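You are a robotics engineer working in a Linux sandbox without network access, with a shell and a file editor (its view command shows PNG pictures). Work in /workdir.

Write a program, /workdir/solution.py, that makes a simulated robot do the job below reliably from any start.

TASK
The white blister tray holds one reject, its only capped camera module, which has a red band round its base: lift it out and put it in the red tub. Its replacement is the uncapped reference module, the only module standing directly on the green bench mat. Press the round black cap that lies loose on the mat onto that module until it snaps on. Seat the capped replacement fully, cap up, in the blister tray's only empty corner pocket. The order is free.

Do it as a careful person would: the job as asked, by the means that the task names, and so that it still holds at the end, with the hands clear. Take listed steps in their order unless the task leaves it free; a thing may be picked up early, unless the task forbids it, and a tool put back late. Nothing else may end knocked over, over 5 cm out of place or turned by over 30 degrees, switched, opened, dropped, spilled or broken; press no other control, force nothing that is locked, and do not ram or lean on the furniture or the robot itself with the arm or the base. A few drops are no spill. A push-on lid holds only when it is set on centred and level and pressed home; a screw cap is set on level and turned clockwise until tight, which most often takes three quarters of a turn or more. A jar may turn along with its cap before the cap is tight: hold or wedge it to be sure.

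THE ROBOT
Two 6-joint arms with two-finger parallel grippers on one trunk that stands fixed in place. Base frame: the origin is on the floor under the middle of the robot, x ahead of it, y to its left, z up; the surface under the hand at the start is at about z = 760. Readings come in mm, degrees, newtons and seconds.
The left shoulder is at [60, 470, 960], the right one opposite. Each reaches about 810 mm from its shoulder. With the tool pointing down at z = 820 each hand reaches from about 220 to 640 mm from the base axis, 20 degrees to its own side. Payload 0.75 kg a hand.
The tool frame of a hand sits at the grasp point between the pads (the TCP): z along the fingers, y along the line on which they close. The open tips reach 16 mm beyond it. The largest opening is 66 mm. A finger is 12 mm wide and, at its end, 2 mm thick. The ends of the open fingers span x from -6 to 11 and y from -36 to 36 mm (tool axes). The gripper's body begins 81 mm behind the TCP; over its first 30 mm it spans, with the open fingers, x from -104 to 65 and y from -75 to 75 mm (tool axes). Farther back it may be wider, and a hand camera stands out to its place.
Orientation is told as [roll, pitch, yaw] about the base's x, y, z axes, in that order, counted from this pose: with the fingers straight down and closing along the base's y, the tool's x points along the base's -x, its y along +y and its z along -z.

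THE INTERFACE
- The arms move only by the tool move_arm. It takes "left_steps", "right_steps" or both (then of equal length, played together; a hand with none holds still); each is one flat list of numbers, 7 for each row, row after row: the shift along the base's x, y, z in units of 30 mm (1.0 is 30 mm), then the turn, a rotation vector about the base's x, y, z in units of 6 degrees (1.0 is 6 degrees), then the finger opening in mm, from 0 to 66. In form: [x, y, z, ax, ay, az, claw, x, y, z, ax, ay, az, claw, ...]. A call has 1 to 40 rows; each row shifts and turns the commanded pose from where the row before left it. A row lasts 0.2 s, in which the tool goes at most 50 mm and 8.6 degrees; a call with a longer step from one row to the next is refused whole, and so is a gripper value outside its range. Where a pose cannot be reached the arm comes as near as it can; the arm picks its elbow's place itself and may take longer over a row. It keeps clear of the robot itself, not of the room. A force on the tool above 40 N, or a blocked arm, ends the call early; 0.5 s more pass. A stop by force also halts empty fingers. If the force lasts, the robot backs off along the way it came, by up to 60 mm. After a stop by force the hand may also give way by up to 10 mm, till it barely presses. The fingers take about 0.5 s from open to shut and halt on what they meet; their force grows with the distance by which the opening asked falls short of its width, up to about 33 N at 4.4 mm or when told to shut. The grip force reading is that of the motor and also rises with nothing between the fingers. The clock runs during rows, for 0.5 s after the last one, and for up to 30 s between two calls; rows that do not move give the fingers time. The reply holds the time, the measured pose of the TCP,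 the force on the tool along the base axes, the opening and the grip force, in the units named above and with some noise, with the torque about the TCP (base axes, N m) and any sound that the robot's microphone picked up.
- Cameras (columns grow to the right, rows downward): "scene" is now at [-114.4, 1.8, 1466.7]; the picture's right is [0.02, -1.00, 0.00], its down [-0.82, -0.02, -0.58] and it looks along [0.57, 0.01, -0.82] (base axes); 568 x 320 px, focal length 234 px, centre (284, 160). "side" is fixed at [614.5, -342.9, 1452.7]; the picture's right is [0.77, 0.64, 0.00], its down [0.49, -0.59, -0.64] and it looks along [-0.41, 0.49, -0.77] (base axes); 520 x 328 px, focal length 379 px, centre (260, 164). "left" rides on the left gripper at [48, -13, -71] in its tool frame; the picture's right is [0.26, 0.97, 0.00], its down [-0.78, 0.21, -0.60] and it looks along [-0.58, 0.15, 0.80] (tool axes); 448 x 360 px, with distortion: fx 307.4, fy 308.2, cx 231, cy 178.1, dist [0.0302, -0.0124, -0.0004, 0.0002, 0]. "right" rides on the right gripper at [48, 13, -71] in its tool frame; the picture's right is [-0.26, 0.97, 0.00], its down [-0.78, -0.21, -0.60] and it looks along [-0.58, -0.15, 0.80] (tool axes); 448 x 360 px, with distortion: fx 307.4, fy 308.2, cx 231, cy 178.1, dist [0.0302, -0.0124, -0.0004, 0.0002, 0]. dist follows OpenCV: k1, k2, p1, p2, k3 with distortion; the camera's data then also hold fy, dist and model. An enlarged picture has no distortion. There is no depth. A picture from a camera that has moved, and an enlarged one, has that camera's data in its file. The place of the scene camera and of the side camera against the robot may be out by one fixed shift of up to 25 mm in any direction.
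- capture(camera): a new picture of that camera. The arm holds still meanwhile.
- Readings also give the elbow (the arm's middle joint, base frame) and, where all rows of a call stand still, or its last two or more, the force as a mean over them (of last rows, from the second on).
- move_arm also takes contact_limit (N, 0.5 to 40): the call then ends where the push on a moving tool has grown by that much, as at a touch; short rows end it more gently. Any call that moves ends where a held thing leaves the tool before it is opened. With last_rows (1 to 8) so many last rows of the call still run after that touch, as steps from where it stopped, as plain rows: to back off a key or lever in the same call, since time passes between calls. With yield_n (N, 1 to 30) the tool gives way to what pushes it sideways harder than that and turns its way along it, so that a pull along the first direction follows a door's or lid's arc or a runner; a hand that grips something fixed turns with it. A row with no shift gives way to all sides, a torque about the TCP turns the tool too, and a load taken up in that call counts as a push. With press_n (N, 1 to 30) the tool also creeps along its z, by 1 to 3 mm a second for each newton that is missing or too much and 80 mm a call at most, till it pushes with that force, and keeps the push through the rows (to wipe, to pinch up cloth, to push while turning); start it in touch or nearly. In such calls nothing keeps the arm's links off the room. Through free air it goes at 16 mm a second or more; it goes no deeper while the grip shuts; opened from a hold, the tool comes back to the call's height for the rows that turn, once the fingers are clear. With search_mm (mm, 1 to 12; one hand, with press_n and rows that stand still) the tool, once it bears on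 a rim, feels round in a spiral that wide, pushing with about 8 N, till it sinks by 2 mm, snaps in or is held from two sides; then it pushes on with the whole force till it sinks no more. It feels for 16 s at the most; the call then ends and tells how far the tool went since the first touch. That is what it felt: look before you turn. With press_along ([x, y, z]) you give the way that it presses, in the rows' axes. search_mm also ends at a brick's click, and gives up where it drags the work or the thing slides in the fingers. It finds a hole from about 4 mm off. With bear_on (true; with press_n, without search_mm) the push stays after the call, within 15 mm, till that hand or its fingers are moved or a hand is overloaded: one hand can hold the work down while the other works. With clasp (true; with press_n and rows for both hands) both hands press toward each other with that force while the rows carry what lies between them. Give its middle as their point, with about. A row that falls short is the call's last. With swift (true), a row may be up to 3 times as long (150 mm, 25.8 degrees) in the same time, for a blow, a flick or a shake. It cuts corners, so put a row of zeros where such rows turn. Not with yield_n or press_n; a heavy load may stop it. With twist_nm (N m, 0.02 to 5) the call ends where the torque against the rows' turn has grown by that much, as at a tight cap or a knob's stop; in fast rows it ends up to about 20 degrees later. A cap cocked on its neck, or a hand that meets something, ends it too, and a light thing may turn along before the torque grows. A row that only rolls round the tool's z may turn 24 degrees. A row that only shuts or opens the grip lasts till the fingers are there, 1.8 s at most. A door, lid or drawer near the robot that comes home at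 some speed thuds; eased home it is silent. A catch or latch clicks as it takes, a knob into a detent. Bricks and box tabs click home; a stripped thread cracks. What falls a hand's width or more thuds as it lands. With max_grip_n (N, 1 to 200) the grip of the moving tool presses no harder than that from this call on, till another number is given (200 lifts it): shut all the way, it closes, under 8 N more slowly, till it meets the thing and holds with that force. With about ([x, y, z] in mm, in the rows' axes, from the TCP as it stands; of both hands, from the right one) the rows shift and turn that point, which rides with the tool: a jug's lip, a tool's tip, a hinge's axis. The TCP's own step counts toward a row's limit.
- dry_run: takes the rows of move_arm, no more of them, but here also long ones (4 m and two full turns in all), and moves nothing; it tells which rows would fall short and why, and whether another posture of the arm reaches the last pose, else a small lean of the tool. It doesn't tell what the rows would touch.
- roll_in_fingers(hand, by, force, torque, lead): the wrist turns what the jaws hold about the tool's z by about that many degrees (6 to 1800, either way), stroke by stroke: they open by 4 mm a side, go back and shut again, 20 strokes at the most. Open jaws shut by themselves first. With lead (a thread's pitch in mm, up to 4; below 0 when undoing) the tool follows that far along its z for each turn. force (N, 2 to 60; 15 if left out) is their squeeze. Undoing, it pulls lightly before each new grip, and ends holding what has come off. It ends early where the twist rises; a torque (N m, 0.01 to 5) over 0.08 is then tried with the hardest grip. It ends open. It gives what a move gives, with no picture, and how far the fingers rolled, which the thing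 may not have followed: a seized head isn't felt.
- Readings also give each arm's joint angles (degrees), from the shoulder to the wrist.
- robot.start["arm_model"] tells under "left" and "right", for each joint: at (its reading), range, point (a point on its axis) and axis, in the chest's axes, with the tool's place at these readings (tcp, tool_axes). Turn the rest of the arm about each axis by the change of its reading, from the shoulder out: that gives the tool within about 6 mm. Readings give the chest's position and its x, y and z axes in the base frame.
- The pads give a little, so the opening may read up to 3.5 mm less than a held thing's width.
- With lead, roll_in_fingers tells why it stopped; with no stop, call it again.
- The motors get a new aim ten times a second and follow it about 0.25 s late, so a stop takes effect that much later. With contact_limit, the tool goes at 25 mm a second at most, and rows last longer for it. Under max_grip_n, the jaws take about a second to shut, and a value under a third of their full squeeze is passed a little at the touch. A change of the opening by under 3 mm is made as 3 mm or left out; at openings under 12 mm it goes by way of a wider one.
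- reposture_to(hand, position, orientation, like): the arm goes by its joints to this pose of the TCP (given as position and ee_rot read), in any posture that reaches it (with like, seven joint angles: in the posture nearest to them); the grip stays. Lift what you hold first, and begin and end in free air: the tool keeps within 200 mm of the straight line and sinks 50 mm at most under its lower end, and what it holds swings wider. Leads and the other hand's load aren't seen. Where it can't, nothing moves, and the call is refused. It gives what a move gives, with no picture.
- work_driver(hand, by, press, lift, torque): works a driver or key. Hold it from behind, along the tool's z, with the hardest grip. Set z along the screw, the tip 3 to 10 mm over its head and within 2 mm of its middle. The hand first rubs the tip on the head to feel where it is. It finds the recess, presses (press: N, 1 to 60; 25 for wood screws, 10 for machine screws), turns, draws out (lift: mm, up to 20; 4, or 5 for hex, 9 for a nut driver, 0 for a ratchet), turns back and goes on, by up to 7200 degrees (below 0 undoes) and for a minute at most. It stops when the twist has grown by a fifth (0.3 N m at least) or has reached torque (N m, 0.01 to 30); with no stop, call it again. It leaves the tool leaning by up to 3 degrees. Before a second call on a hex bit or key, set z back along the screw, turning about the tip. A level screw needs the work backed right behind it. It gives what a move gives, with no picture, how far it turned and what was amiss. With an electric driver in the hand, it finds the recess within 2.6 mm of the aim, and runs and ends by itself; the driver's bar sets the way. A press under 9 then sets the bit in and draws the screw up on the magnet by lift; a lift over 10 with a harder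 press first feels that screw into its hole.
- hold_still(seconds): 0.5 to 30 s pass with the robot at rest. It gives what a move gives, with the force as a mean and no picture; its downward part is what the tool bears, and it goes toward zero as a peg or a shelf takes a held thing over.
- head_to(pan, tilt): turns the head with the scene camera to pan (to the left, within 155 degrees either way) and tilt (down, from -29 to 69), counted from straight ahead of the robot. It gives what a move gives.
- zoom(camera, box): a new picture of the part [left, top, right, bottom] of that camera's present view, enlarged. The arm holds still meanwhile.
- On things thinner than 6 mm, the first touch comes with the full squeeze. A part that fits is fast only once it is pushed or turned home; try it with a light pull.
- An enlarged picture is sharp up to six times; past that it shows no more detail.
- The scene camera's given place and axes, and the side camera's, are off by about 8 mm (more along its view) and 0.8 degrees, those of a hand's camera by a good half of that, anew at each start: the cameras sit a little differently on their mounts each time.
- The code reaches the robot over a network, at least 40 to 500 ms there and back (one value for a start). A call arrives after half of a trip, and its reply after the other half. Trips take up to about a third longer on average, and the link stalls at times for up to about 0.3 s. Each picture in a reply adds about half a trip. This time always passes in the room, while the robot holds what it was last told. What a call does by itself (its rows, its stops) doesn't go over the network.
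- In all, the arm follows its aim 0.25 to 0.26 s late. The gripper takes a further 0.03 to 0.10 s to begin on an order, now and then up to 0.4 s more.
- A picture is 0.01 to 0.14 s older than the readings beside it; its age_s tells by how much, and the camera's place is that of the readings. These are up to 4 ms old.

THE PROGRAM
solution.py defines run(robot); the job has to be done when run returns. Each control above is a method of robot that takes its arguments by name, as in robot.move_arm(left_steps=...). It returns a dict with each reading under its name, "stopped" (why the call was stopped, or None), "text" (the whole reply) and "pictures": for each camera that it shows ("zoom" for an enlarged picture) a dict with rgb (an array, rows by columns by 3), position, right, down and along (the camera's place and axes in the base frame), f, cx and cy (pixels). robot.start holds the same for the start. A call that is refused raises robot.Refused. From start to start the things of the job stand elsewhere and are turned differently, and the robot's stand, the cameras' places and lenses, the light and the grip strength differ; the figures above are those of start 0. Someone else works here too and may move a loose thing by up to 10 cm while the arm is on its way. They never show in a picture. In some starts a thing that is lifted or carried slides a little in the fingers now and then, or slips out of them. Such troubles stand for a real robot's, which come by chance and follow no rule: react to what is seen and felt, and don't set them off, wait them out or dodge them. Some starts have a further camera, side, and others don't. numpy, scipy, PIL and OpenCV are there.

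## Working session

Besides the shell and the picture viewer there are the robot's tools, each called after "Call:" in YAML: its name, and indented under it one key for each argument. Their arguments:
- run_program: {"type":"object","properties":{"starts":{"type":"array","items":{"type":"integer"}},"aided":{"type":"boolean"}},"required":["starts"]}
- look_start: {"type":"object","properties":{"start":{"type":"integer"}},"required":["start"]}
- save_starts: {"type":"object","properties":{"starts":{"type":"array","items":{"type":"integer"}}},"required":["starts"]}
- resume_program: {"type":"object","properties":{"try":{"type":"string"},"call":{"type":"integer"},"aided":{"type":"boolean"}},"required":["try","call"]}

Start 0 reads:
time: 0.0
left_position: [331.1, 126.3, 1056.3]
left_ee_rot: [0.5, 0.6, -0.1]
left_force: [-0.5, 0.2, -0.2]
left_moment: [0.06, 0.02, -0.03]
left_width: 66.0
left_gripper_force: 0.0
left_joint angles: [51.7, 16.3, 0.0, 68.9, 0.1, 95.6, 51.6]
left_elbow: [148.0, 359.0, 1231.1]
right_position: [329.1, -132.1, 1020.8]
right_ee_rot: [-0.5, 0.4, 0.0]
right_force: [-1.0, 0.6, 0.0]
right_moment: [0.02, 0.03, 0.01]
right_width: 66.0
right_gripper_force: 0.2
right_joint angles: [51.5, 14.8, 0.0, 77.9, 0.0, 87.9, 51.4]
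right_elbow: [144.1, -365.0, 1235.0]
chest position: [0.0, -0.0, 960.0]
chest axes: [[1.0, 0.0, 0.0], [0.0, 1.0, 0.0], [0.0, 0.0, 1.0]]
head pan, tilt: [1.1, 54.9]
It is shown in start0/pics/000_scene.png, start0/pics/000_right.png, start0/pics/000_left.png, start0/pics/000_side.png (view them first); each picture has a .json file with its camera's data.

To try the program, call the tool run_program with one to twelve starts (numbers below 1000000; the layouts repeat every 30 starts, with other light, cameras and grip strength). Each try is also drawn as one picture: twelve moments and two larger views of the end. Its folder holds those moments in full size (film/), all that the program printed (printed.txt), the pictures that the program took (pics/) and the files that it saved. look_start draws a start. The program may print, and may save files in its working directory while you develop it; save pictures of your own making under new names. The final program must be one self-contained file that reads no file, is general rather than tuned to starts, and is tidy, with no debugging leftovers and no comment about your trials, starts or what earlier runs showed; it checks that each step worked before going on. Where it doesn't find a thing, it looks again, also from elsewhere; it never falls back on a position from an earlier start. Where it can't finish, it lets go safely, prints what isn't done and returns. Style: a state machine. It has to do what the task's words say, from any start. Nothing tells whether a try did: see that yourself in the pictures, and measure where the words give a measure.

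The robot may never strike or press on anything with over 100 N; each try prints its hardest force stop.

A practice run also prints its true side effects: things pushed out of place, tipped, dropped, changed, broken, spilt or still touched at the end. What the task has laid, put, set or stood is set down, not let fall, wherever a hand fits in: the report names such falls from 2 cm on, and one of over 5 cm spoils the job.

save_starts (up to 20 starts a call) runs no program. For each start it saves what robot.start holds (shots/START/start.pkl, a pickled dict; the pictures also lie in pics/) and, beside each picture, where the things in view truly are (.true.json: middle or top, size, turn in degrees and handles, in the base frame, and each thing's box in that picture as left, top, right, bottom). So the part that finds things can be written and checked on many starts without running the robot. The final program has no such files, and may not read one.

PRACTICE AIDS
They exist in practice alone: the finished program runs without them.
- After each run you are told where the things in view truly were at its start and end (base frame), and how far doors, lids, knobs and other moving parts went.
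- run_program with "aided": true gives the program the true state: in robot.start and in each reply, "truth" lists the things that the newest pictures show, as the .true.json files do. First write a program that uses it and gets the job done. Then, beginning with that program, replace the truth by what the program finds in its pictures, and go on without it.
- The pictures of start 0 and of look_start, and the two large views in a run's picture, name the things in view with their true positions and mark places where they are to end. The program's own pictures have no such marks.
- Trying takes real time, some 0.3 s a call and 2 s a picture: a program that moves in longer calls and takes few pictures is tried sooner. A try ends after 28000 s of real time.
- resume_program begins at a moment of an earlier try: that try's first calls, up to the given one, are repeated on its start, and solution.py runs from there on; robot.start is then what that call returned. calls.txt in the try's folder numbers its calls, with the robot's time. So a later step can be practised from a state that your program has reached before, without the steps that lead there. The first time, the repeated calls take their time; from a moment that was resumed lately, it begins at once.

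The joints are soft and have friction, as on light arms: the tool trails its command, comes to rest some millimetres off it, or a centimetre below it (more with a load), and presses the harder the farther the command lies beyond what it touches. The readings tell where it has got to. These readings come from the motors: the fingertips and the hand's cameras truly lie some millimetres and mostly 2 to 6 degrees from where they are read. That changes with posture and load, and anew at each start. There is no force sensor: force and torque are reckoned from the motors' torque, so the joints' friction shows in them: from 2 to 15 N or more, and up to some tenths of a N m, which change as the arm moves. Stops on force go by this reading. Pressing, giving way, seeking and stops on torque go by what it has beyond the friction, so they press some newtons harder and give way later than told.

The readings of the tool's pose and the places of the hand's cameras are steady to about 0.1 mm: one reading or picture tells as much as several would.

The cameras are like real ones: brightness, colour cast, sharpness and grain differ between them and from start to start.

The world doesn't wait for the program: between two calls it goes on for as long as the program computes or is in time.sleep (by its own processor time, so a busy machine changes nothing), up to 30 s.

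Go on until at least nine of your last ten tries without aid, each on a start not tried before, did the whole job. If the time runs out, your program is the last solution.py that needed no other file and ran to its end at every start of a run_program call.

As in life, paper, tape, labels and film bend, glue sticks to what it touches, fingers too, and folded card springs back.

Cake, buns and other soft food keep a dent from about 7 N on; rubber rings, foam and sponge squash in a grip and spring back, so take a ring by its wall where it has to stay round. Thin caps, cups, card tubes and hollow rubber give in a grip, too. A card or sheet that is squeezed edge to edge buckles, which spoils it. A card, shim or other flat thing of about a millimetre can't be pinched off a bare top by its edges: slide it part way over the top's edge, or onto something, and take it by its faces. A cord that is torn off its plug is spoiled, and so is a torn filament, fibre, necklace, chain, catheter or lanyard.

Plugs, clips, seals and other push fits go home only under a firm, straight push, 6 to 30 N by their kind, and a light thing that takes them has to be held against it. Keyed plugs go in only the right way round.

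```bash
cd /workdir; ls -laR . | head -60; cat start0/pics/*.json; nproc; free -g; python3 -V; pip list 2>/dev/null | head -50
```

```text
.:
total 16
drwxr-xr-x  4 agent agent 4096 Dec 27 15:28 .
drwxr-xr-x 22 root  root  4096 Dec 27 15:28 ..
drwxr-xr-x  2 agent agent 4096 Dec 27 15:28 pics
drwxr-xr-x  3 agent agent 4096 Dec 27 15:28 start0

./pics:
total 8
drwxr-xr-x 2 agent agent 4096 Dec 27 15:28 .
drwxr-xr-x 4 agent agent 4096 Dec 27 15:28 ..

./start0:
total 12
drwxr-xr-x 3 agent agent 4096 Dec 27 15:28 .
drwxr-xr-x 4 agent agent 4096 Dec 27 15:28 ..
drwxr-xr-x 2 agent agent 4096 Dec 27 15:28 pics

./start0/pics:
total 1032
drwxr-xr-x 2 agent agent   4096 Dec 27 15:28 .
drwxr-xr-x 3 agent agent   4096 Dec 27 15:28 ..
-rw-r--r-- 1 agent agent    275 Jan  1  1970 000_left.json
-rw-r--r-- 1 agent agent 248366 Jan  1  1970 000_left.png
-rw-r--r-- 1 agent agent    278 Jan  1  1970 000_right.json
-rw-r--r-- 1 agent agent 231504 Jan  1  1970 000_right.png
-rw-r--r-- 1 agent agent    192 Jan  1  1970 000_scene.json
-rw-r--r-- 1 agent agent 313202 Jan  1  1970 000_scene.png
-rw-r--r-- 1 agent agent    194 Jan  1  1970 000_side.json
-rw-r--r-- 1 agent agent 232492 Jan  1  1970 000_side.png
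{"position": [283.3, 111.8, 1127.7], "right": [-0.2556, 0.9667, 0.0124], "down": [0.7819, 0.1991, 0.5907], "along": [0.5686, 0.1606, -0.8068], "f": 307.4, "cx": 231.0, "cy": 178.1, "fy": 308.2, "dist": [0.0302, -0.0124, -0.0004, 0.0002, 0], "model": "radial", "age_s": 0.043}{"position": [280.5, -119.6, 1091.7], "right": [0.2554, 0.9668, -0.0101], "down": [0.7797, -0.1998, 0.5934], "along": [0.5716, -0.1595, -0.8048], "f": 307.4, "cx": 231.0, "cy": 178.1, "fy": 308.2, "dist": [0.0302, -0.0124, -0.0004, 0.0002, 0], "model": "radial", "age_s": 0.043}{"position": [-114.4, 1.8, 1466.7], "right": [0.0192, -0.9998, 0.0], "down": [-0.818, -0.0157, -0.5751], "along": [0.575, 0.011, -0.8181], "f": 234.5, "cx": 284.0, "cy": 160.0, "age_s": 0.029}{"position": [614.5, -342.9, 1452.7], "right": [0.765, 0.644, 0.0], "down": [0.4928, -0.5853, -0.6439], "along": [-0.4147, 0.4926, -0.7651], "f": 378.6, "cx": 260.0, "cy": 164.0, "age_s": 0.034}2
               total        used        free      shared  buff/cache   available
Mem:               3           0           3           0           0           3
Swap:              0           0           0
Python 3.13.15
```

View /workdir/start0/pics/000_scene.png

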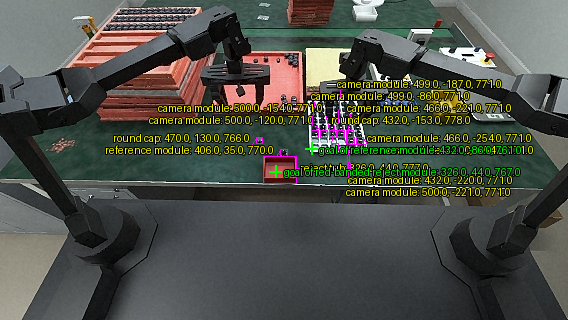

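View /workdir/start0/pics/000_right.png

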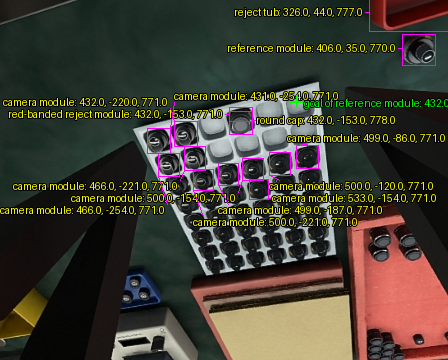

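View /workdir/start0/pics/000_left.png

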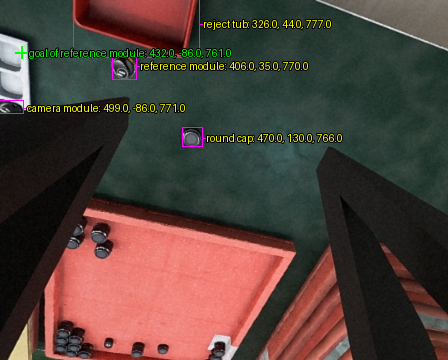

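View /workdir/start0/pics/000_side.png

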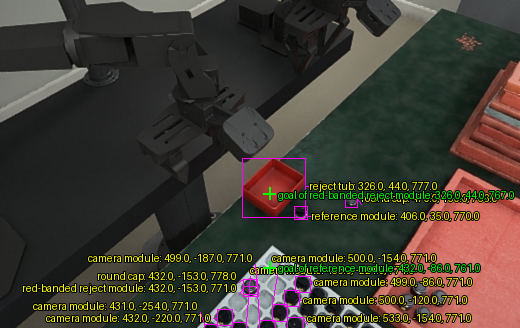

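Call:
save_starts:
  starts: [0,1,2,3,4,5,6,7,8,9,10,11,12,13,14,15,16,17,18,19]

```text
shots/0: start.pkl, pics/000_scene.true.json, pics/000_right.true.json, pics/000_left.true.json, pics/000_side.true.json
shots/1: start.pkl, pics/000_scene.true.json, pics/000_right.true.json, pics/000_left.true.json, pics/000_side.true.json
shots/2: start.pkl, pics/000_scene.true.json, pics/000_right.true.json, pics/000_left.true.json, pics/000_side.true.json
shots/3: start.pkl, pics/000_scene.true.json, pics/000_right.true.json, pics/000_left.true.json, pics/000_side.true.json
shots/4: start.pkl, pics/000_scene.true.json, pics/000_right.true.json, pics/000_left.true.json, pics/000_side.true.json
shots/5: start.pkl, pics/000_scene.true.json, pics/000_right.true.json, pics/000_left.true.json, pics/000_side.true.json
shots/6: start.pkl, pics/000_scene.true.json, pics/000_right.true.json, pics/000_left.true.json, pics/000_side.true.json
shots/7: start.pkl, pics/000_scene.true.json, pics/000_right.true.json, pics/000_left.true.json, pics/000_side.true.json
shots/8: start.pkl, pics/000_scene.true.json, pics/000_right.true.json, pics/000_left.true.json, pics/000_side.true.json
shots/9: start.pkl, pics/000_scene.true.json, pics/000_right.true.json, pics/000_left.true.json, pics/000_side.true.json
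shots/10: start.pkl, pics/000_scene.true.json, pics/000_right.true.json, pics/000_left.true.json, pics/000_side.true.json
shots/11: start.pkl, pics/000_scene.true.json, pics/000_right.true.json, pics/000_left.true.json, pics/000_side.true.json
shots/12: start.pkl, pics/000_scene.true.json, pics/000_right.true.json, pics/000_left.true.json, pics/000_side.true.json
shots/13: start.pkl, pics/000_scene.true.json, pics/000_right.true.json, pics/000_left.true.json, pics/000_side.true.json
shots/14: start.pkl, pics/000_scene.true.json, pics/000_right.true.json, pics/000_left.true.json, pics/000_side.true.json
shots/15: start.pkl, pics/000_scene.true.json, pics/000_right.true.json, pics/000_left.true.json, pics/000_side.true.json
shots/16: start.pkl, pics/000_scene.true.json, pics/000_right.true.json, pics/000_left.true.json, pics/000_side.true.json
shots/17: start.pkl, pics/000_scene.true.json, pics/000_right.true.json, pics/000_left.true.json, pics/000_side.true.json
shots/18: start.pkl, pics/000_scene.true.json, pics/000_right.true.json, pics/000_left.true.json, pics/000_side.true.json
shots/19: start.pkl, pics/000_scene.true.json, pics/000_right.true.json, pics/000_left.true.json, pics/000_side.true.json
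```

```bash
cd /workdir; ls -R shots/0; cat shots/0/pics/000_scene.true.json; python3 -c "
import pickle
s=pickle.load(open('shots/0/start.pkl','rb'))
for k,v in s.items():
    if k=='pictures':
        for c,p in v.items(): print(c,{a:(b if a!='rgb' else b.shape) for a,b in p.items()})
    else: print(k,repr(v))
"; python3 -c "
import cv2,scipy,numpy;print(cv2.__version__,scipy.__version__,numpy.__version__)"; python3 -c "import matplotlib; print(matplotlib.__version__)"; python3 -c "import torch"; python3 -c "import sklearn"; which gcc g++ cc
```

```text
shots/0:
pics
start.pkl

shots/0/pics:
000_left.json
000_left.png
000_left.true.json
000_right.json
000_right.png
000_right.true.json
000_scene.json
000_scene.png
000_scene.true.json
000_side.json
000_side.png
000_side.true.json
{"time_s": 0.0, "things": [{"name": "red-banded reject module", "centre": [432.0, -153.0, 771.0], "size": [25.0, 25.0, 20.0], "yaw": -90.0, "tilt": 0, "foot_top_z": [761.0, 781.0]}, {"name": "reject tub", "centre": [326.0, 44.0, 777.0], "size": [90.0, 110.0, 35.0], "yaw": -179.0, "tilt": 0, "foot_top_z": [760.0, 795.0], "box": [263, 156, 296, 183]}, {"name": "reference module", "centre": [406.0, 35.0, 770.0], "size": [25.0, 25.0, 20.0], "yaw": -52.0, "tilt": 0, "foot_top_z": [760.0, 780.0], "box": [280, 149, 287, 156]}, {"name": "fourth end pocket", "top": [432.0, -86.0, 761.0], "size": [28.0, 28.0], "yaw": 90.0}, {"name": "round cap", "centre": [432.0, -153.0, 778.0], "size": [24.0, 24.0, 11.0], "yaw": -90.0, "tilt": 0, "foot_top_z": [773.0, 784.0], "box": [331, 143, 338, 150]}, {"name": "camera module", "centre": [432.0, -220.0, 771.0], "size": [25.0, 25.0, 20.0], "yaw": 90.0, "tilt": 0, "foot_top_z": [761.0, 781.0], "box": [348, 144, 355, 151]}, {"name": "camera module", "centre": [431.0,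 -254.0, 771.0], "size": [25.0, 25.0, 20.0], "yaw": 89.0, "tilt": 0, "foot_top_z": [761.0, 781.0], "box": [357, 144, 365, 151]}, {"name": "camera module", "centre": [466.0, -221.0, 771.0], "size": [25.0, 25.0, 20.0], "yaw": 88.0, "tilt": 0, "foot_top_z": [761.0, 781.0], "box": [347, 137, 354, 144]}, {"name": "camera module", "centre": [500.0, -120.0, 771.0], "size": [25.0, 25.0, 20.0], "yaw": 90.0, "tilt": 0, "foot_top_z": [761.0, 781.0], "box": [320, 130, 327, 137]}, {"name": "camera module", "centre": [500.0, -154.0, 771.0], "size": [25.0, 25.0, 20.0], "yaw": 88.0, "tilt": 0, "foot_top_z": [761.0, 781.0], "box": [329, 130, 336, 137]}, {"name": "camera module", "centre": [499.0, -86.0, 771.0], "size": [25.0, 25.0, 20.0], "yaw": 91.0, "tilt": 0, "foot_top_z": [761.0, 781.0], "box": [311, 130, 318, 137]}, {"name": "camera module", "centre": [499.0, -187.0, 771.0], "size": [25.0, 25.0, 20.0], "yaw": 98.0, "tilt": 0, "foot_top_z": [761.0, 781.0], "box": [337, 130, 344, 137]}, {"name": "camera module", "centre": [466.0, -254.0, 771.0], "size": [25.0, 25.0, 20.0], "yaw": 85.0, "tilt": 0, "foot_top_z": [761.0, 781.0], "box": [356, 137, 363, 144]}, {"name": "camera module", "centre": [500.0, -221.0, 771.0], "size": [25.0, 25.0, 20.0], "yaw": 93.0, "tilt": 0, "foot_top_z": [761.0, 781.0], "box": [346, 130, 353, 137]}, {"name": "round cap", "centre": [470.0, 130.0, 766.0], "size": [24.0, 24.0, 11.0], "yaw": -90.0, "tilt": 0, "foot_top_z": [760.0, 771.0], "box": [256, 137, 262, 143]}, {"name": "camera module", "centre": [533.0, -154.0, 771.0], "size": [25.0, 25.0, 20.0], "yaw": 95.0, "tilt": 0, "foot_top_z": [761.0, 781.0]}]}stopped None
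text 'time: 0.0\nleft_position: [331.1, 126.3, 1056.3]\nleft_ee_rot: [0.5, 0.6, -0.1]\nleft_force: [-0.5, 0.2, -0.2]\nleft_moment: [0.06, 0.02, -0.03]\nleft_width: 66.0\nleft_gripper_force: 0.0\nleft_joint angles: [51.7, 16.3, 0.0, 68.9, 0.1, 95.6, 51.6]\nleft_elbow: [148.0, 359.0, 1231.1]\nright_position: [329.1, -132.1, 1020.8]\nright_ee_rot: [-0.5, 0.4, 0.0]\nright_force: [-1.0, 0.6, 0.0]\nright_moment: [0.02, 0.03, 0.01]\nright_width: 66.0\nright_gripper_force: 0.2\nright_joint angles: [51.5, 14.8, 0.0, 77.9, 0.0, 87.9, 51.4]\nright_elbow: [144.1, -365.0, 1235.0]\nchest position: [0.0, -0.0, 960.0]\nchest axes: [[1.0, 0.0, 0.0], [0.0, 1.0, 0.0], [0.0, 0.0, 1.0]]\nhead pan, tilt: [1.1, 54.9]'
time 0.0
left_position [331.1, 126.3, 1056.3]
left_ee_rot [0.5, 0.6, -0.1]
left_force [-0.5, 0.2, -0.2]
left_moment [0.06, 0.02, -0.03]
left_width 66.0
left_gripper_force 0.0
left_joint angles [51.7, 16.3, 0.0, 68.9, 0.1, 95.6, 51.6]
left_elbow [148.0, 359.0, 1231.1]
right_position [329.1, -132.1, 1020.8]
right_ee_rot [-0.5, 0.4, 0.0]
right_force [-1.0, 0.6, 0.0]
right_moment [0.02, 0.03, 0.01]
right_width 66.0
right_gripper_force 0.2
right_joint angles [51.5, 14.8, 0.0, 77.9, 0.0, 87.9, 51.4]
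right_elbow [144.1, -365.0, 1235.0]
chest position [0.0, -0.0, 960.0]
chest axes [[1.0, 0.0, 0.0], [0.0, 1.0, 0.0], [0.0, 0.0, 1.0]]
head pan, tilt [1.1, 54.9]
scene {'position': array([-114.4,    1.8, 1466.7]), 'right': array([ 0.0192, -0.9998,  0.    ]), 'down': array([-0.818 , -0.0157, -0.5751]), 'along': array([ 0.575 ,  0.011 , -0.8181]), 'f': 234.5, 'cx': 284.0, 'cy': 160.0, 'age_s': 0.029, 'rgb': (320, 568, 3)}
right {'position': array([ 280.5, -119.6, 1091.7]), 'right': array([ 0.2554,  0.9668, -0.0101]), 'down': array([ 0.7797, -0.1998,  0.5934]), 'along': array([ 0.5716, -0.1595, -0.8048]), 'f': 307.4, 'cx': 231.0, 'cy': 178.1, 'fy': 308.2, 'dist': array([ 0.0302, -0.0124, -0.0004,  0.0002,  0.    ]), 'model': 'radial', 'age_s': 0.043, 'rgb': (360, 448, 3)}
left {'position': array([ 283.3,  111.8, 1127.7]), 'right': array([-0.2556,  0.9667,  0.0124]), 'down': array([0.7819, 0.1991, 0.5907]), 'along': array([ 0.5686,  0.1606, -0.8068]), 'f': 307.4, 'cx': 231.0, 'cy': 178.1, 'fy': 308.2, 'dist': array([ 0.0302, -0.0124, -0.0004,  0.0002,  0.    ]), 'model': 'radial', 'age_s': 0.043, 'rgb': (360, 448, 3)}
side {'position': array([ 614.5, -342.9, 1452.7]), 'right': array([0.765, 0.644, 0.   ]), 'down': array([ 0.4928, -0.5853, -0.6439]), 'along': array([-0.4147,  0.4926, -0.7651]), 'f': 378.6, 'cx': 260.0, 'cy': 164.0, 'age_s': 0.034, 'rgb': (328, 520, 3)}
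arm_model {'left': {'at': [51.69, 16.33, 0.0, 68.9, 0.14, 95.58, 51.6], 'range': [[-175.0, 175.0], [-104.0, 70.0], [0.0, 0.0], [2.0, 178.0], [-175.0, 175.0], [-105.0, 126.0], [-175.0, 175.0]], 'point': [[60.0, 470.0, -48.0], [60.0, 470.0, 0.0], [60.0, 470.0, 0.0], [147.7, 359.0, 271.2], [271.3, 202.6, 287.8], [333.0, 124.4, 296.1], [331.9, 125.4, 191.4]], 'axis': [[0.0, 0.0, -1.0], [0.7847, 0.6199, 0.0], [0.0, 0.0, 0.0], [0.7847, 0.6199, 0.0], [-0.6177, 0.782, -0.0832], [0.7848, 0.6197, -0.0024], [0.0107, -0.0096, 0.9999]], 'slides': [False, False, False, False, False, False, False], 'tcp': [331.0, 126.3, 96.4], 'tool_axes': [[-1.0, 0.001, 0.0099], [0.0011, 1.0, 0.0096], [-0.0099, 0.0096, -0.9999]]}, 'right': {'at': [51.49, 14.83, 0.0, 77.89, -0.01, 87.94, 51.44], 'range': [[-175.0, 175.0], [-104.0, 70.0], [0.0, 0.0], [2.0, 178.0], [-175.0, 175.0], [-105.0, 126.0], [-175.0, 175.0]], 'point': [[60.0, -470.0, -48.1], [60.0, -470.0, 0.0], [60.0, -470.0, 0.0], [143.6, -364.9, 274.8], [268.0, -208.6, 265.3], [330.2, -130.4, 260.5], [329.5, -131.3, 155.8]], 'axis': [[0.0, 0.0, 1.0], [-0.7825, 0.6226, 0.0], [0.0, 0.0, 0.0], [-0.7825, 0.6226, 0.0], [0.6219, 0.7816, -0.0475], [-0.7825, 0.6226, -0.0001], [-0.0071, -0.0091, -0.9999]], 'slides': [False, False, False, False, False, False, False], 'tcp': [328.9, -132.2, 60.8], 'tool_axes': [[-1.0, -0.0001, 0.0063], [-0.0002, 1.0, -0.0091], [-0.0063, -0.0091, -0.9999]]}}
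4.12.0 1.16.1 2.3.5Traceback (most recent call last):
  File "<string>", line 1, in <module>
    import matplotlib; print(matplotlib.__version__)
    ^^^^^^^^^^^^^^^^^
ModuleNotFoundError: No module named 'matplotlib'
Traceback (most recent call last):
  File "<string>", line 1, in <module>
    import torch
ModuleNotFoundError: No module named 'torch'
Traceback (most recent call last):
  File "<string>", line 1, in <module>
    import sklearn
ModuleNotFoundError: No module named 'sklearn'
which: no gcc in (/usr/local/sbin:/usr/local/bin:/usr/sbin:/usr/bin:/sbin:/bin)
which: no g++ in (/usr/local/sbin:/usr/local/bin:/usr/sbin:/usr/bin:/sbin:/bin)
which: no cc in (/usr/local/sbin:/usr/local/bin:/usr/sbin:/usr/bin:/sbin:/bin)
```

```bash
cd /workdir; mkdir -p tools tmp; cat > tools/sheet.py <<'E'
import pickle,sys,numpy as np,cv2,json
def load(i): return pickle.load(open(f'/workdir/shots/{i}/start.pkl','rb'))
def sheet(ims,n,fn):
    h=max(i.shape[0] for i in ims);w=max(i.shape[1] for i in ims)
    ims=[np.pad(i,((0,h-i.shape[0]),(0,w-i.shape[1]),(0,0))) for i in ims]
    while len(ims)%n: ims.append(np.zeros_like(ims[0]))
    cv2.imwrite(fn,np.vstack([np.hstack(ims[i:i+n]) for i in range(0,len(ims),n)])[...,::-1])
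E
python3 -c "
import sys;sys.path.insert(0,'tools')
from sheet import *
for i in range(20):
    s=load(i)
    T={}
    for c in s['pictures']:
        for t in json.load(open(f'shots/{i}/pics/000_{c}.true.json'))['things']:
            if t['name']!='camera module': T[(t['name'],tuple(t.get('centre',t.get('top'))))]=t
    print(i,list(s['pictures']),s['left_position'],s['right_position'],s['chest position'])
    for k,t in sorted(T.items()): print('    ',k,t['size'],t['yaw'])
sheet([load(i)['pictures']['scene']['rgb'] for i in range(12)],3,'tmp/a.png')
sheet([load(i)['pictures'][c]['rgb'] for i in range(6) for c in ('right','left')],4,'tmp/b.png')
"
```

```text
0 ['scene', 'right', 'left', 'side'] [331.1, 126.3, 1056.3] [329.1, -132.1, 1020.8] [0.0, -0.0, 960.0]
     ('fourth end pocket', (432.0, -86.0, 761.0)) [28.0, 28.0] 90.0
     ('red-banded reject module', (432.0, -153.0, 771.0)) [25.0, 25.0, 20.0] -90.0
     ('reference module', (406.0, 35.0, 770.0)) [25.0, 25.0, 20.0] -52.0
     ('reject tub', (326.0, 44.0, 777.0)) [90.0, 110.0, 35.0] -179.0
     ('round cap', (432.0, -153.0, 778.0)) [24.0, 24.0, 11.0] -90.0
     ('round cap', (470.0, 130.0, 766.0)) [24.0, 24.0, 11.0] -90.0
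1 ['scene', 'right', 'left', 'side'] [365.9, 202.5, 1014.3] [334.8, -114.0, 1025.4] [0.2, -0.0, 959.9]
     ('fourth end pocket', (382.0, -36.0, 761.0)) [28.0, 28.0] 90.0
     ('red-banded reject module', (382.0, -103.0, 771.0)) [25.0, 25.0, 20.0] -90.0
     ('reference module', (443.0, 91.0, 770.0)) [25.0, 25.0, 20.0] -164.0
     ('reject tub', (298.0, 120.0, 777.0)) [90.0, 110.0, 35.0] 64.0
     ('round cap', (382.0, -103.0, 778.0)) [24.0, 24.0, 11.0] -90.0
     ('round cap', (420.0, 180.0, 766.0)) [24.0, 24.0, 11.0] -90.0
2 ['scene', 'right', 'left', 'side'] [282.6, 63.3, 1044.0] [363.6, -256.2, 1026.8] [0.1, -0.0, 960.0]
     ('fourth end pocket', (482.0, -136.0, 761.0)) [28.0, 28.0] 90.0
     ('red-banded reject module', (482.0, -203.0, 771.0)) [25.0, 25.0, 20.0] -90.0
     ('reference module', (496.0, 7.0, 770.0)) [25.0, 25.0, 20.0] 145.0
     ('reject tub', (369.0, -6.0, 777.0)) [90.0, 110.0, 35.0] 95.0
     ('round cap', (482.0, -203.0, 778.0)) [24.0, 24.0, 11.0] -90.0
3 ['scene', 'right', 'left', 'side'] [363.8, 206.0, 1029.8] [321.7, -148.6, 1011.4] [-0.1, 0.1, 960.0]
     ('fourth end pocket', (432.0, -86.0, 761.0)) [28.0, 28.0] 90.0
     ('red-banded reject module', (432.0, -153.0, 771.0)) [25.0, 25.0, 20.0] -90.0
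     ('reference module', (515.0, 64.0, 770.0)) [25.0, 25.0, 20.0] 44.0
     ('reject tub', (366.0, 79.0, 777.0)) [90.0, 110.0, 35.0] 25.0
     ('round cap', (432.0, -153.0, 778.0)) [24.0, 24.0, 11.0] -90.0
     ('round cap', (470.0, 130.0, 766.0)) [24.0, 24.0, 11.0] -90.0
4 ['scene', 'right', 'left', 'side'] [311.7, 169.7, 1090.2] [333.1, -118.8, 980.7] [-0.1, -0.0, 960.0]
     ('fourth end pocket', (382.0, -36.0, 761.0)) [28.0, 28.0] 90.0
     ('red-banded reject module', (382.0, -103.0, 771.0)) [25.0, 25.0, 20.0] -90.0
     ('reference module', (488.0, 40.0, 770.0)) [25.0, 25.0, 20.0] -142.0
     ('reject tub', (354.0, 84.0, 777.0)) [90.0, 110.0, 35.0] 145.0
     ('round cap', (382.0, -103.0, 778.0)) [24.0, 24.0, 11.0] -90.0
5 ['scene', 'right', 'left', 'side'] [271.9, 101.2, 1078.4] [305.0, -179.5, 1082.0] [-0.1, 0.1, 959.9]
     ('fourth end pocket', (432.0, -86.0, 761.0)) [28.0, 28.0] 90.0
     ('red-banded reject module', (432.0, -153.0, 771.0)) [25.0, 25.0, 20.0] -90.0
     ('reference module', (463.0, -7.0, 770.0)) [25.0, 25.0, 20.0] -32.0
     ('reject tub', (335.0, 30.0, 777.0)) [90.0, 110.0, 35.0] -59.0
     ('round cap', (432.0, -153.0, 778.0)) [24.0, 24.0, 11.0] -90.0
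     ('round cap', (470.0, 130.0, 766.0)) [24.0, 24.0, 11.0] -90.0
6 ['scene', 'right', 'left', 'side'] [373.6, 188.2, 1006.7] [329.7, -128.8, 1020.7] [-0.1, 0.1, 960.0]
     ('fourth end pocket', (432.0, -86.0, 761.0)) [28.0, 28.0] 90.0
     ('red-banded reject module', (432.0, -153.0, 771.0)) [25.0, 25.0, 20.0] -90.0
     ('reference module', (481.0, 178.0, 770.0)) [25.0, 25.0, 20.0] 30.0
     ('reject tub', (362.0, 100.0, 777.0)) [90.0, 110.0, 35.0] -96.0
     ('round cap', (432.0, -153.0, 778.0)) [24.0, 24.0, 11.0] -90.0
     ('round cap', (470.0, 130.0, 766.0)) [24.0, 24.0, 11.0] -90.0
7 ['scene', 'right', 'left', 'side'] [336.3, 111.4, 980.3] [363.1, -207.6, 1051.8] [-0.1, -0.0, 960.0]
     ('fourth end pocket', (432.0, -86.0, 761.0)) [28.0, 28.0] 90.0
     ('red-banded reject module', (432.0, -153.0, 771.0)) [25.0, 25.0, 20.0] -90.0
     ('reference module', (463.0, -21.0, 770.0)) [25.0, 25.0, 20.0] -51.0
     ('reject tub', (345.0, 36.0, 777.0)) [90.0, 110.0, 35.0] 151.0
     ('round cap', (432.0, -153.0, 778.0)) [24.0, 24.0, 11.0] -90.0
     ('round cap', (470.0, 130.0, 766.0)) [24.0, 24.0, 11.0] -90.0
8 ['scene', 'right', 'left', 'side'] [349.6, 230.5, 1022.5] [339.8, -99.5, 980.2] [0.0, 0.1, 959.9]
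     ('fourth end pocket', (432.0, 14.0, 761.0)) [28.0, 28.0] 90.0
     ('red-banded reject module', (432.0, -53.0, 771.0)) [25.0, 25.0, 20.0] -90.0
     ('reference module', (520.0, 179.0, 770.0)) [25.0, 25.0, 20.0] -123.0
     ('reject tub', (372.0, 141.0, 777.0)) [90.0, 110.0, 35.0] 43.0
     ('round cap', (432.0, -53.0, 778.0)) [24.0, 24.0, 11.0] -90.0
     ('round cap', (470.0, 230.0, 766.0)) [24.0, 24.0, 11.0] -90.0
9 ['scene', 'right', 'left', 'side'] [348.1, 67.0, 1032.2] [394.8, -260.8, 1016.3] [-0.0, 0.2, 960.0]
     ('fourth end pocket', (382.0, -136.0, 761.0)) [28.0, 28.0] 90.0
     ('red-banded reject module', (382.0, -203.0, 771.0)) [25.0, 25.0, 20.0] -90.0
     ('reference module', (319.0, -100.0, 770.0)) [25.0, 25.0, 20.0] -128.0
     ('reject tub', (316.0, 27.0, 777.0)) [90.0, 110.0, 35.0] -125.0
     ('round cap', (382.0, -203.0, 778.0)) [24.0, 24.0, 11.0] -90.0
10 ['scene', 'right', 'left', 'side'] [310.2, 170.9, 1054.8] [379.2, -176.3, 980.8] [-0.1, 0.2, 960.1]
     ('fourth end pocket', (382.0, -36.0, 761.0)) [28.0, 28.0] 90.0
     ('red-banded reject module', (382.0, -103.0, 771.0)) [25.0, 25.0, 20.0] -90.0
     ('reference module', (469.0, 133.0, 770.0)) [25.0, 25.0, 20.0] -152.0
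     ('reject tub', (335.0, 94.0, 777.0)) [90.0, 110.0, 35.0] -175.0
     ('round cap', (382.0, -103.0, 778.0)) [24.0, 24.0, 11.0] -90.0
11 ['scene', 'right', 'left', 'side'] [359.2, 214.5, 1008.8] [334.5, -115.5, 980.4] [-0.0, -0.0, 960.0]
     ('fourth end pocket', (382.0, -36.0, 761.0)) [28.0, 28.0] 90.0
     ('red-banded reject module', (382.0, -103.0, 771.0)) [25.0, 25.0, 20.0] -90.0
     ('reference module', (297.0, 163.0, 770.0)) [25.0, 25.0, 20.0] 65.0
     ('reject tub', (368.0, 49.0, 777.0)) [90.0, 110.0, 35.0] 84.0
     ('round cap', (382.0, -103.0, 778.0)) [24.0, 24.0, 11.0] -90.0
     ('round cap', (420.0, 180.0, 766.0)) [24.0, 24.0, 11.0] -90.0
12 ['scene', 'right', 'left', 'side'] [344.3, 81.9, 979.7] [420.6, -284.6, 1003.0] [-0.0, -0.1, 960.1]
     ('fourth end pocket', (382.0, -136.0, 761.0)) [28.0, 28.0] 90.0
     ('red-banded reject module', (382.0, -203.0, 771.0)) [25.0, 25.0, 20.0] -90.0
     ('reference module', (498.0, 50.0, 770.0)) [25.0, 25.0, 20.0] 11.0
     ('reject tub', (307.0, 25.0, 777.0)) [90.0, 110.0, 35.0] -52.0
     ('round cap', (382.0, -203.0, 778.0)) [24.0, 24.0, 11.0] -90.0
     ('round cap', (420.0, 80.0, 766.0)) [24.0, 24.0, 11.0] -90.0
13 ['scene', 'right', 'left', 'side'] [409.9, 378.1, 1069.9] [348.4, -60.6, 979.6] [-0.0, 0.1, 960.2]
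     ('fourth end pocket', (382.0, 64.0, 761.0)) [28.0, 28.0] 90.0
     ('red-banded reject module', (382.0, -3.0, 771.0)) [25.0, 25.0, 20.0] -90.0
     ('reference module', (474.0, 231.0, 770.0)) [25.0, 25.0, 20.0] 85.0
     ('reject tub', (307.0, 215.0, 777.0)) [90.0, 110.0, 35.0] -131.0
     ('round cap', (382.0, -3.0, 778.0)) [24.0, 24.0, 11.0] -90.0
14 ['scene', 'right', 'left', 'side'] [340.2, 97.4, 979.9] [331.8, -124.0, 1026.7] [0.0, 0.2, 960.0]
     ('fourth end pocket', (432.0, -136.0, 761.0)) [28.0, 28.0] 90.0
     ('red-banded reject module', (432.0, -203.0, 771.0)) [25.0, 25.0, 20.0] -90.0
     ('reference module', (399.0, 130.0, 770.0)) [25.0, 25.0, 20.0] 165.0
     ('reject tub', (340.0, 25.0, 777.0)) [90.0, 110.0, 35.0] 97.0
     ('round cap', (432.0, -203.0, 778.0)) [24.0, 24.0, 11.0] -90.0
     ('round cap', (470.0, 80.0, 766.0)) [24.0, 24.0, 11.0] -90.0
15 ['scene', 'right', 'left', 'side'] [273.6, 97.6, 1056.8] [315.0, -161.6, 1057.0] [0.2, 0.1, 960.1]
     ('fourth end pocket', (382.0, -136.0, 761.0)) [28.0, 28.0] 90.0
     ('red-banded reject module', (382.0, -203.0, 771.0)) [25.0, 25.0, 20.0] -90.0
     ('reference module', (466.0, -35.0, 770.0)) [25.0, 25.0, 20.0] 21.0
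     ('reject tub', (322.0, 69.0, 777.0)) [90.0, 110.0, 35.0] -77.0
     ('round cap', (382.0, -203.0, 778.0)) [24.0, 24.0, 11.0] -90.0
     ('round cap', (420.0, 80.0, 766.0)) [24.0, 24.0, 11.0] -90.0
16 ['scene', 'right', 'left', 'side'] [269.1, 108.5, 1080.6] [309.2, -173.9, 1082.8] [0.2, -0.1, 960.0]
     ('fourth end pocket', (432.0, -86.0, 761.0)) [28.0, 28.0] 90.0
     ('red-banded reject module', (432.0, -153.0, 771.0)) [25.0, 25.0, 20.0] -90.0
     ('reference module', (493.0, 40.0, 770.0)) [25.0, 25.0, 20.0] -90.0
     ('reject tub', (328.0, -34.0, 777.0)) [90.0, 110.0, 35.0] -15.0
     ('round cap', (432.0, -153.0, 778.0)) [24.0, 24.0, 11.0] -90.0
     ('round cap', (470.0, 130.0, 766.0)) [24.0, 24.0, 11.0] -90.0
17 ['scene', 'right', 'left', 'side'] [275.0, 92.4, 1064.5] [301.5, -185.9, 1109.4] [0.1, 0.0, 960.0]
     ('fourth end pocket', (382.0, -136.0, 761.0)) [28.0, 28.0] 90.0
     ('red-banded reject module', (382.0, -203.0, 771.0)) [25.0, 25.0, 20.0] -90.0
     ('reference module', (432.0, -56.0, 770.0)) [25.0, 25.0, 20.0] 175.0
     ('reject tub', (289.0, -5.0, 777.0)) [90.0, 110.0, 35.0] -111.0
     ('round cap', (382.0, -203.0, 778.0)) [24.0, 24.0, 11.0] -90.0
     ('round cap', (420.0, 80.0, 766.0)) [24.0, 24.0, 11.0] -90.0
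18 ['scene', 'right', 'left', 'side'] [336.0, 112.6, 980.5] [331.2, -125.9, 1052.8] [0.1, 0.0, 959.9]
     ('fourth end pocket', (482.0, -86.0, 761.0)) [28.0, 28.0] 90.0
     ('red-banded reject module', (482.0, -153.0, 771.0)) [25.0, 25.0, 20.0] -90.0
     ('reference module', (500.0, 189.0, 770.0)) [25.0, 25.0, 20.0] 164.0
     ('reject tub', (381.0, -7.0, 777.0)) [90.0, 110.0, 35.0] -80.0
     ('round cap', (482.0, -153.0, 778.0)) [24.0, 24.0, 11.0] -90.0
     ('round cap', (520.0, 130.0, 766.0)) [24.0, 24.0, 11.0] -90.0
19 ['scene', 'right', 'left', 'side'] [357.2, 218.2, 1025.0] [267.9, -111.2, 1084.4] [-0.2, -0.1, 960.0]
     ('fourth end pocket', (382.0, -36.0, 761.0)) [28.0, 28.0] 90.0
     ('red-banded reject module', (382.0, -103.0, 771.0)) [25.0, 25.0, 20.0] -90.0
     ('reference module', (483.0, 211.0, 770.0)) [25.0, 25.0, 20.0] 153.0
     ('reject tub', (427.0, 72.0, 777.0)) [90.0, 110.0, 35.0] 34.0
     ('round cap', (382.0, -103.0, 778.0)) [24.0, 24.0, 11.0] -90.0
     ('round cap', (420.0, 180.0, 766.0)) [24.0, 24.0, 11.0] -90.0
     ('round cap', (614.0, 84.0, 785.0)) [24.0, 24.0, 11.0] -150.0
```

View /workdir/tmp/a.png

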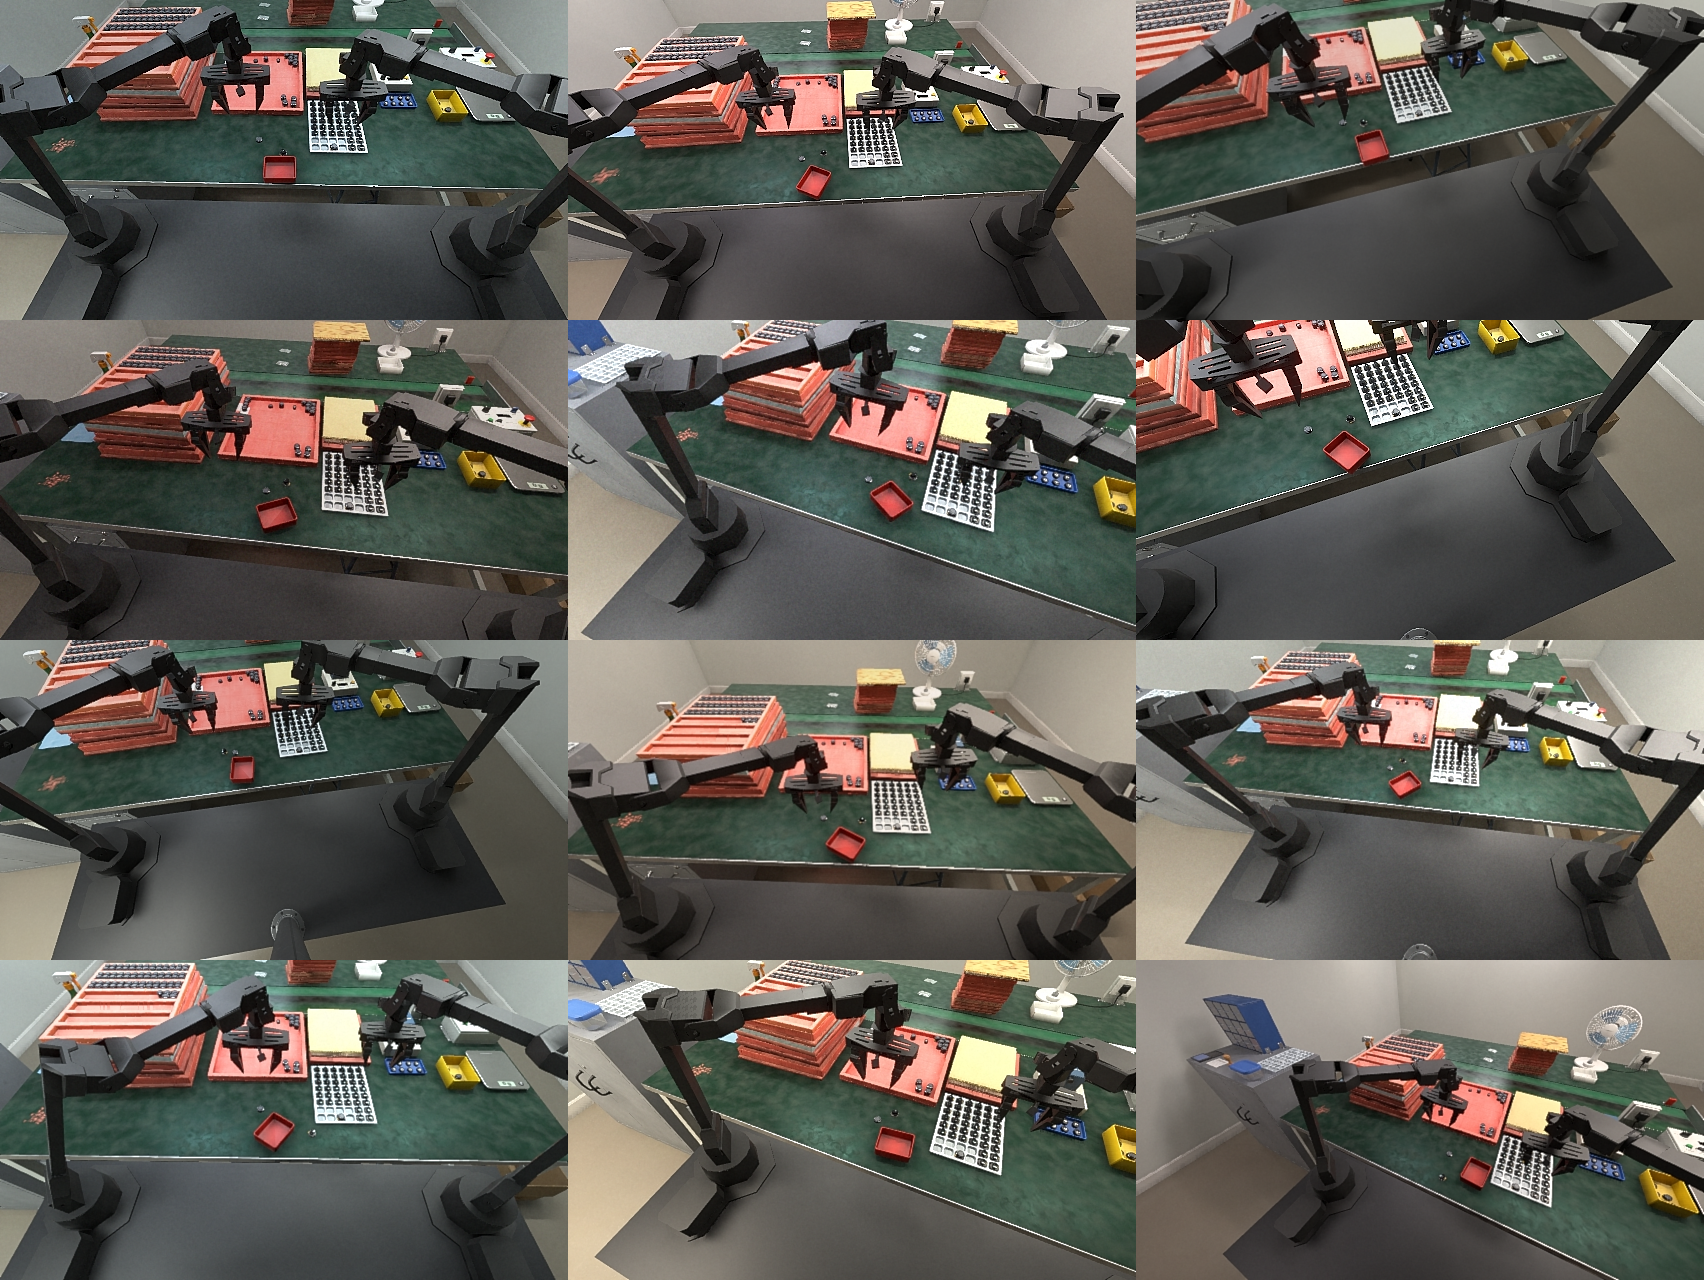

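View /workdir/tmp/b.png

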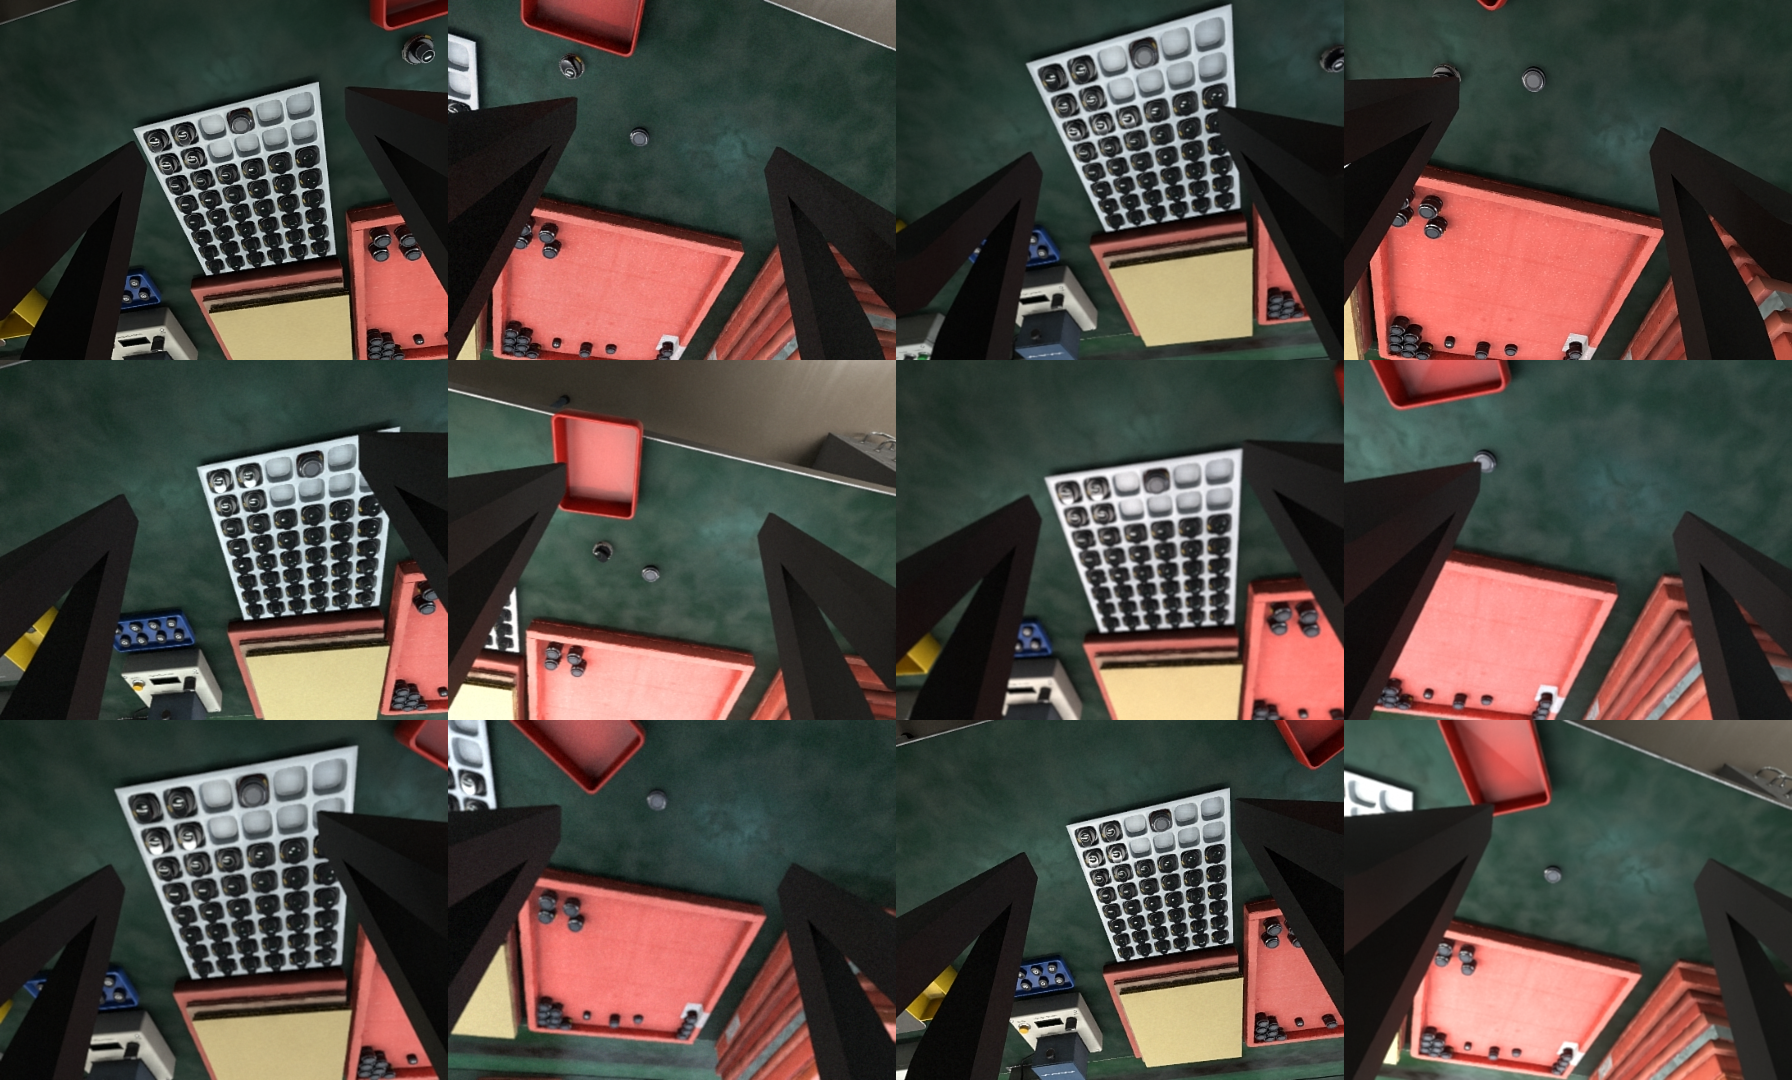

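```bash
cd /workdir; cat > tools/base.py <<'E'
import numpy as np, cv2, pickle, math
from scipy.spatial.transform import Rotation as Rot
R0=np.diag([-1.,1.,-1.])
def rot_of(e): return Rot.from_euler('xyz',e,degrees=True).as_matrix()@R0
class Arm:
    def __init__(s,robot,side):
        s.r=robot;s.side=side;s.last=robot.start
        s.p=np.array(robot.start[side+'_position'],float);s.R=rot_of(robot.start[side+'_ee_rot']);s.w=66
    def go(s,p=None,R=None,w=None,step=30,astep=6,hold=0,**kw):
        p=s.p if p is None else np.array(p,float);R=s.R if R is None else R;w=s.w if w is None else w
        d=p-s.p;rv=Rot.from_matrix(R@s.R.T).as_rotvec(degrees=True)
        n=int(max(1,math.ceil(np.linalg.norm(d)/step),math.ceil(np.linalg.norm(rv)/astep)))
        rows=[list(d/n/30)+list(rv/n/6)+[w]]*n+[[0]*6+[w]]*hold
        s.last=s.r.move_arm(**{s.side+'_steps':[float(x) for r in rows for x in r]},**kw)
        s.p=p;s.R=R;s.w=w
        return s.last
    def pos(s): return np.array(s.last[s.side+'_position'])
    def show(s,t=''):
        l=s.last;k=s.side
        print(t,'t',l['time'],'cmd',s.p.round(1),'pos',l[k+'_position'],'rot',l[k+'_ee_rot'],'F',l[k+'_force'],'w',l[k+'_width'],l[k+'_gripper_force'],l['stopped'])
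def proj(pic,P):
    d=np.array(P,float)-pic['position'];z=d@pic['along']
    return np.array([pic['cx']+pic['f']*(d@pic['right'])/z,pic['cy']+pic['f']*(d@pic['down'])/z])
E
cat tools/base.py > solution.py; cat >> solution.py <<'E'
def run(robot):
    a=Arm(robot,'right');b=Arm(robot,'left')
    print(robot.start['truth'])
    b.go([330,300,1000],R0)
    for name,P in [('rej',[432,-153,775]),('pocket',[432,-86,770]),('ref',[406,35,770]),('cap',[470,130,766])]:
        a.go([a.p[0],a.p[1],900],R0)
        a.go([P[0],P[1],900],R0)
        r=a.go([P[0],P[1],835],R0,hold=2);a.show(name)
        print(r['text']);print(r.keys(),r['pictures'].keys())
        pic=robot.capture(camera='right')['pictures']['right']
        u,v=proj(pic,P)
        z=robot.zoom(camera='right',box=[int(u-56),int(v-45),int(u+56),int(v+45)])
        print(z['text'],{k:(v if k!='rgb' else v.shape) for k,v in z['pictures']['zoom'].items()})
        print([t for t in z['truth'] if t['name']!='camera module'] if isinstance(z['truth'],list) else z['truth'])
    a.go([a.p[0],a.p[1],900],R0)
E
```

```text
(no output)
```

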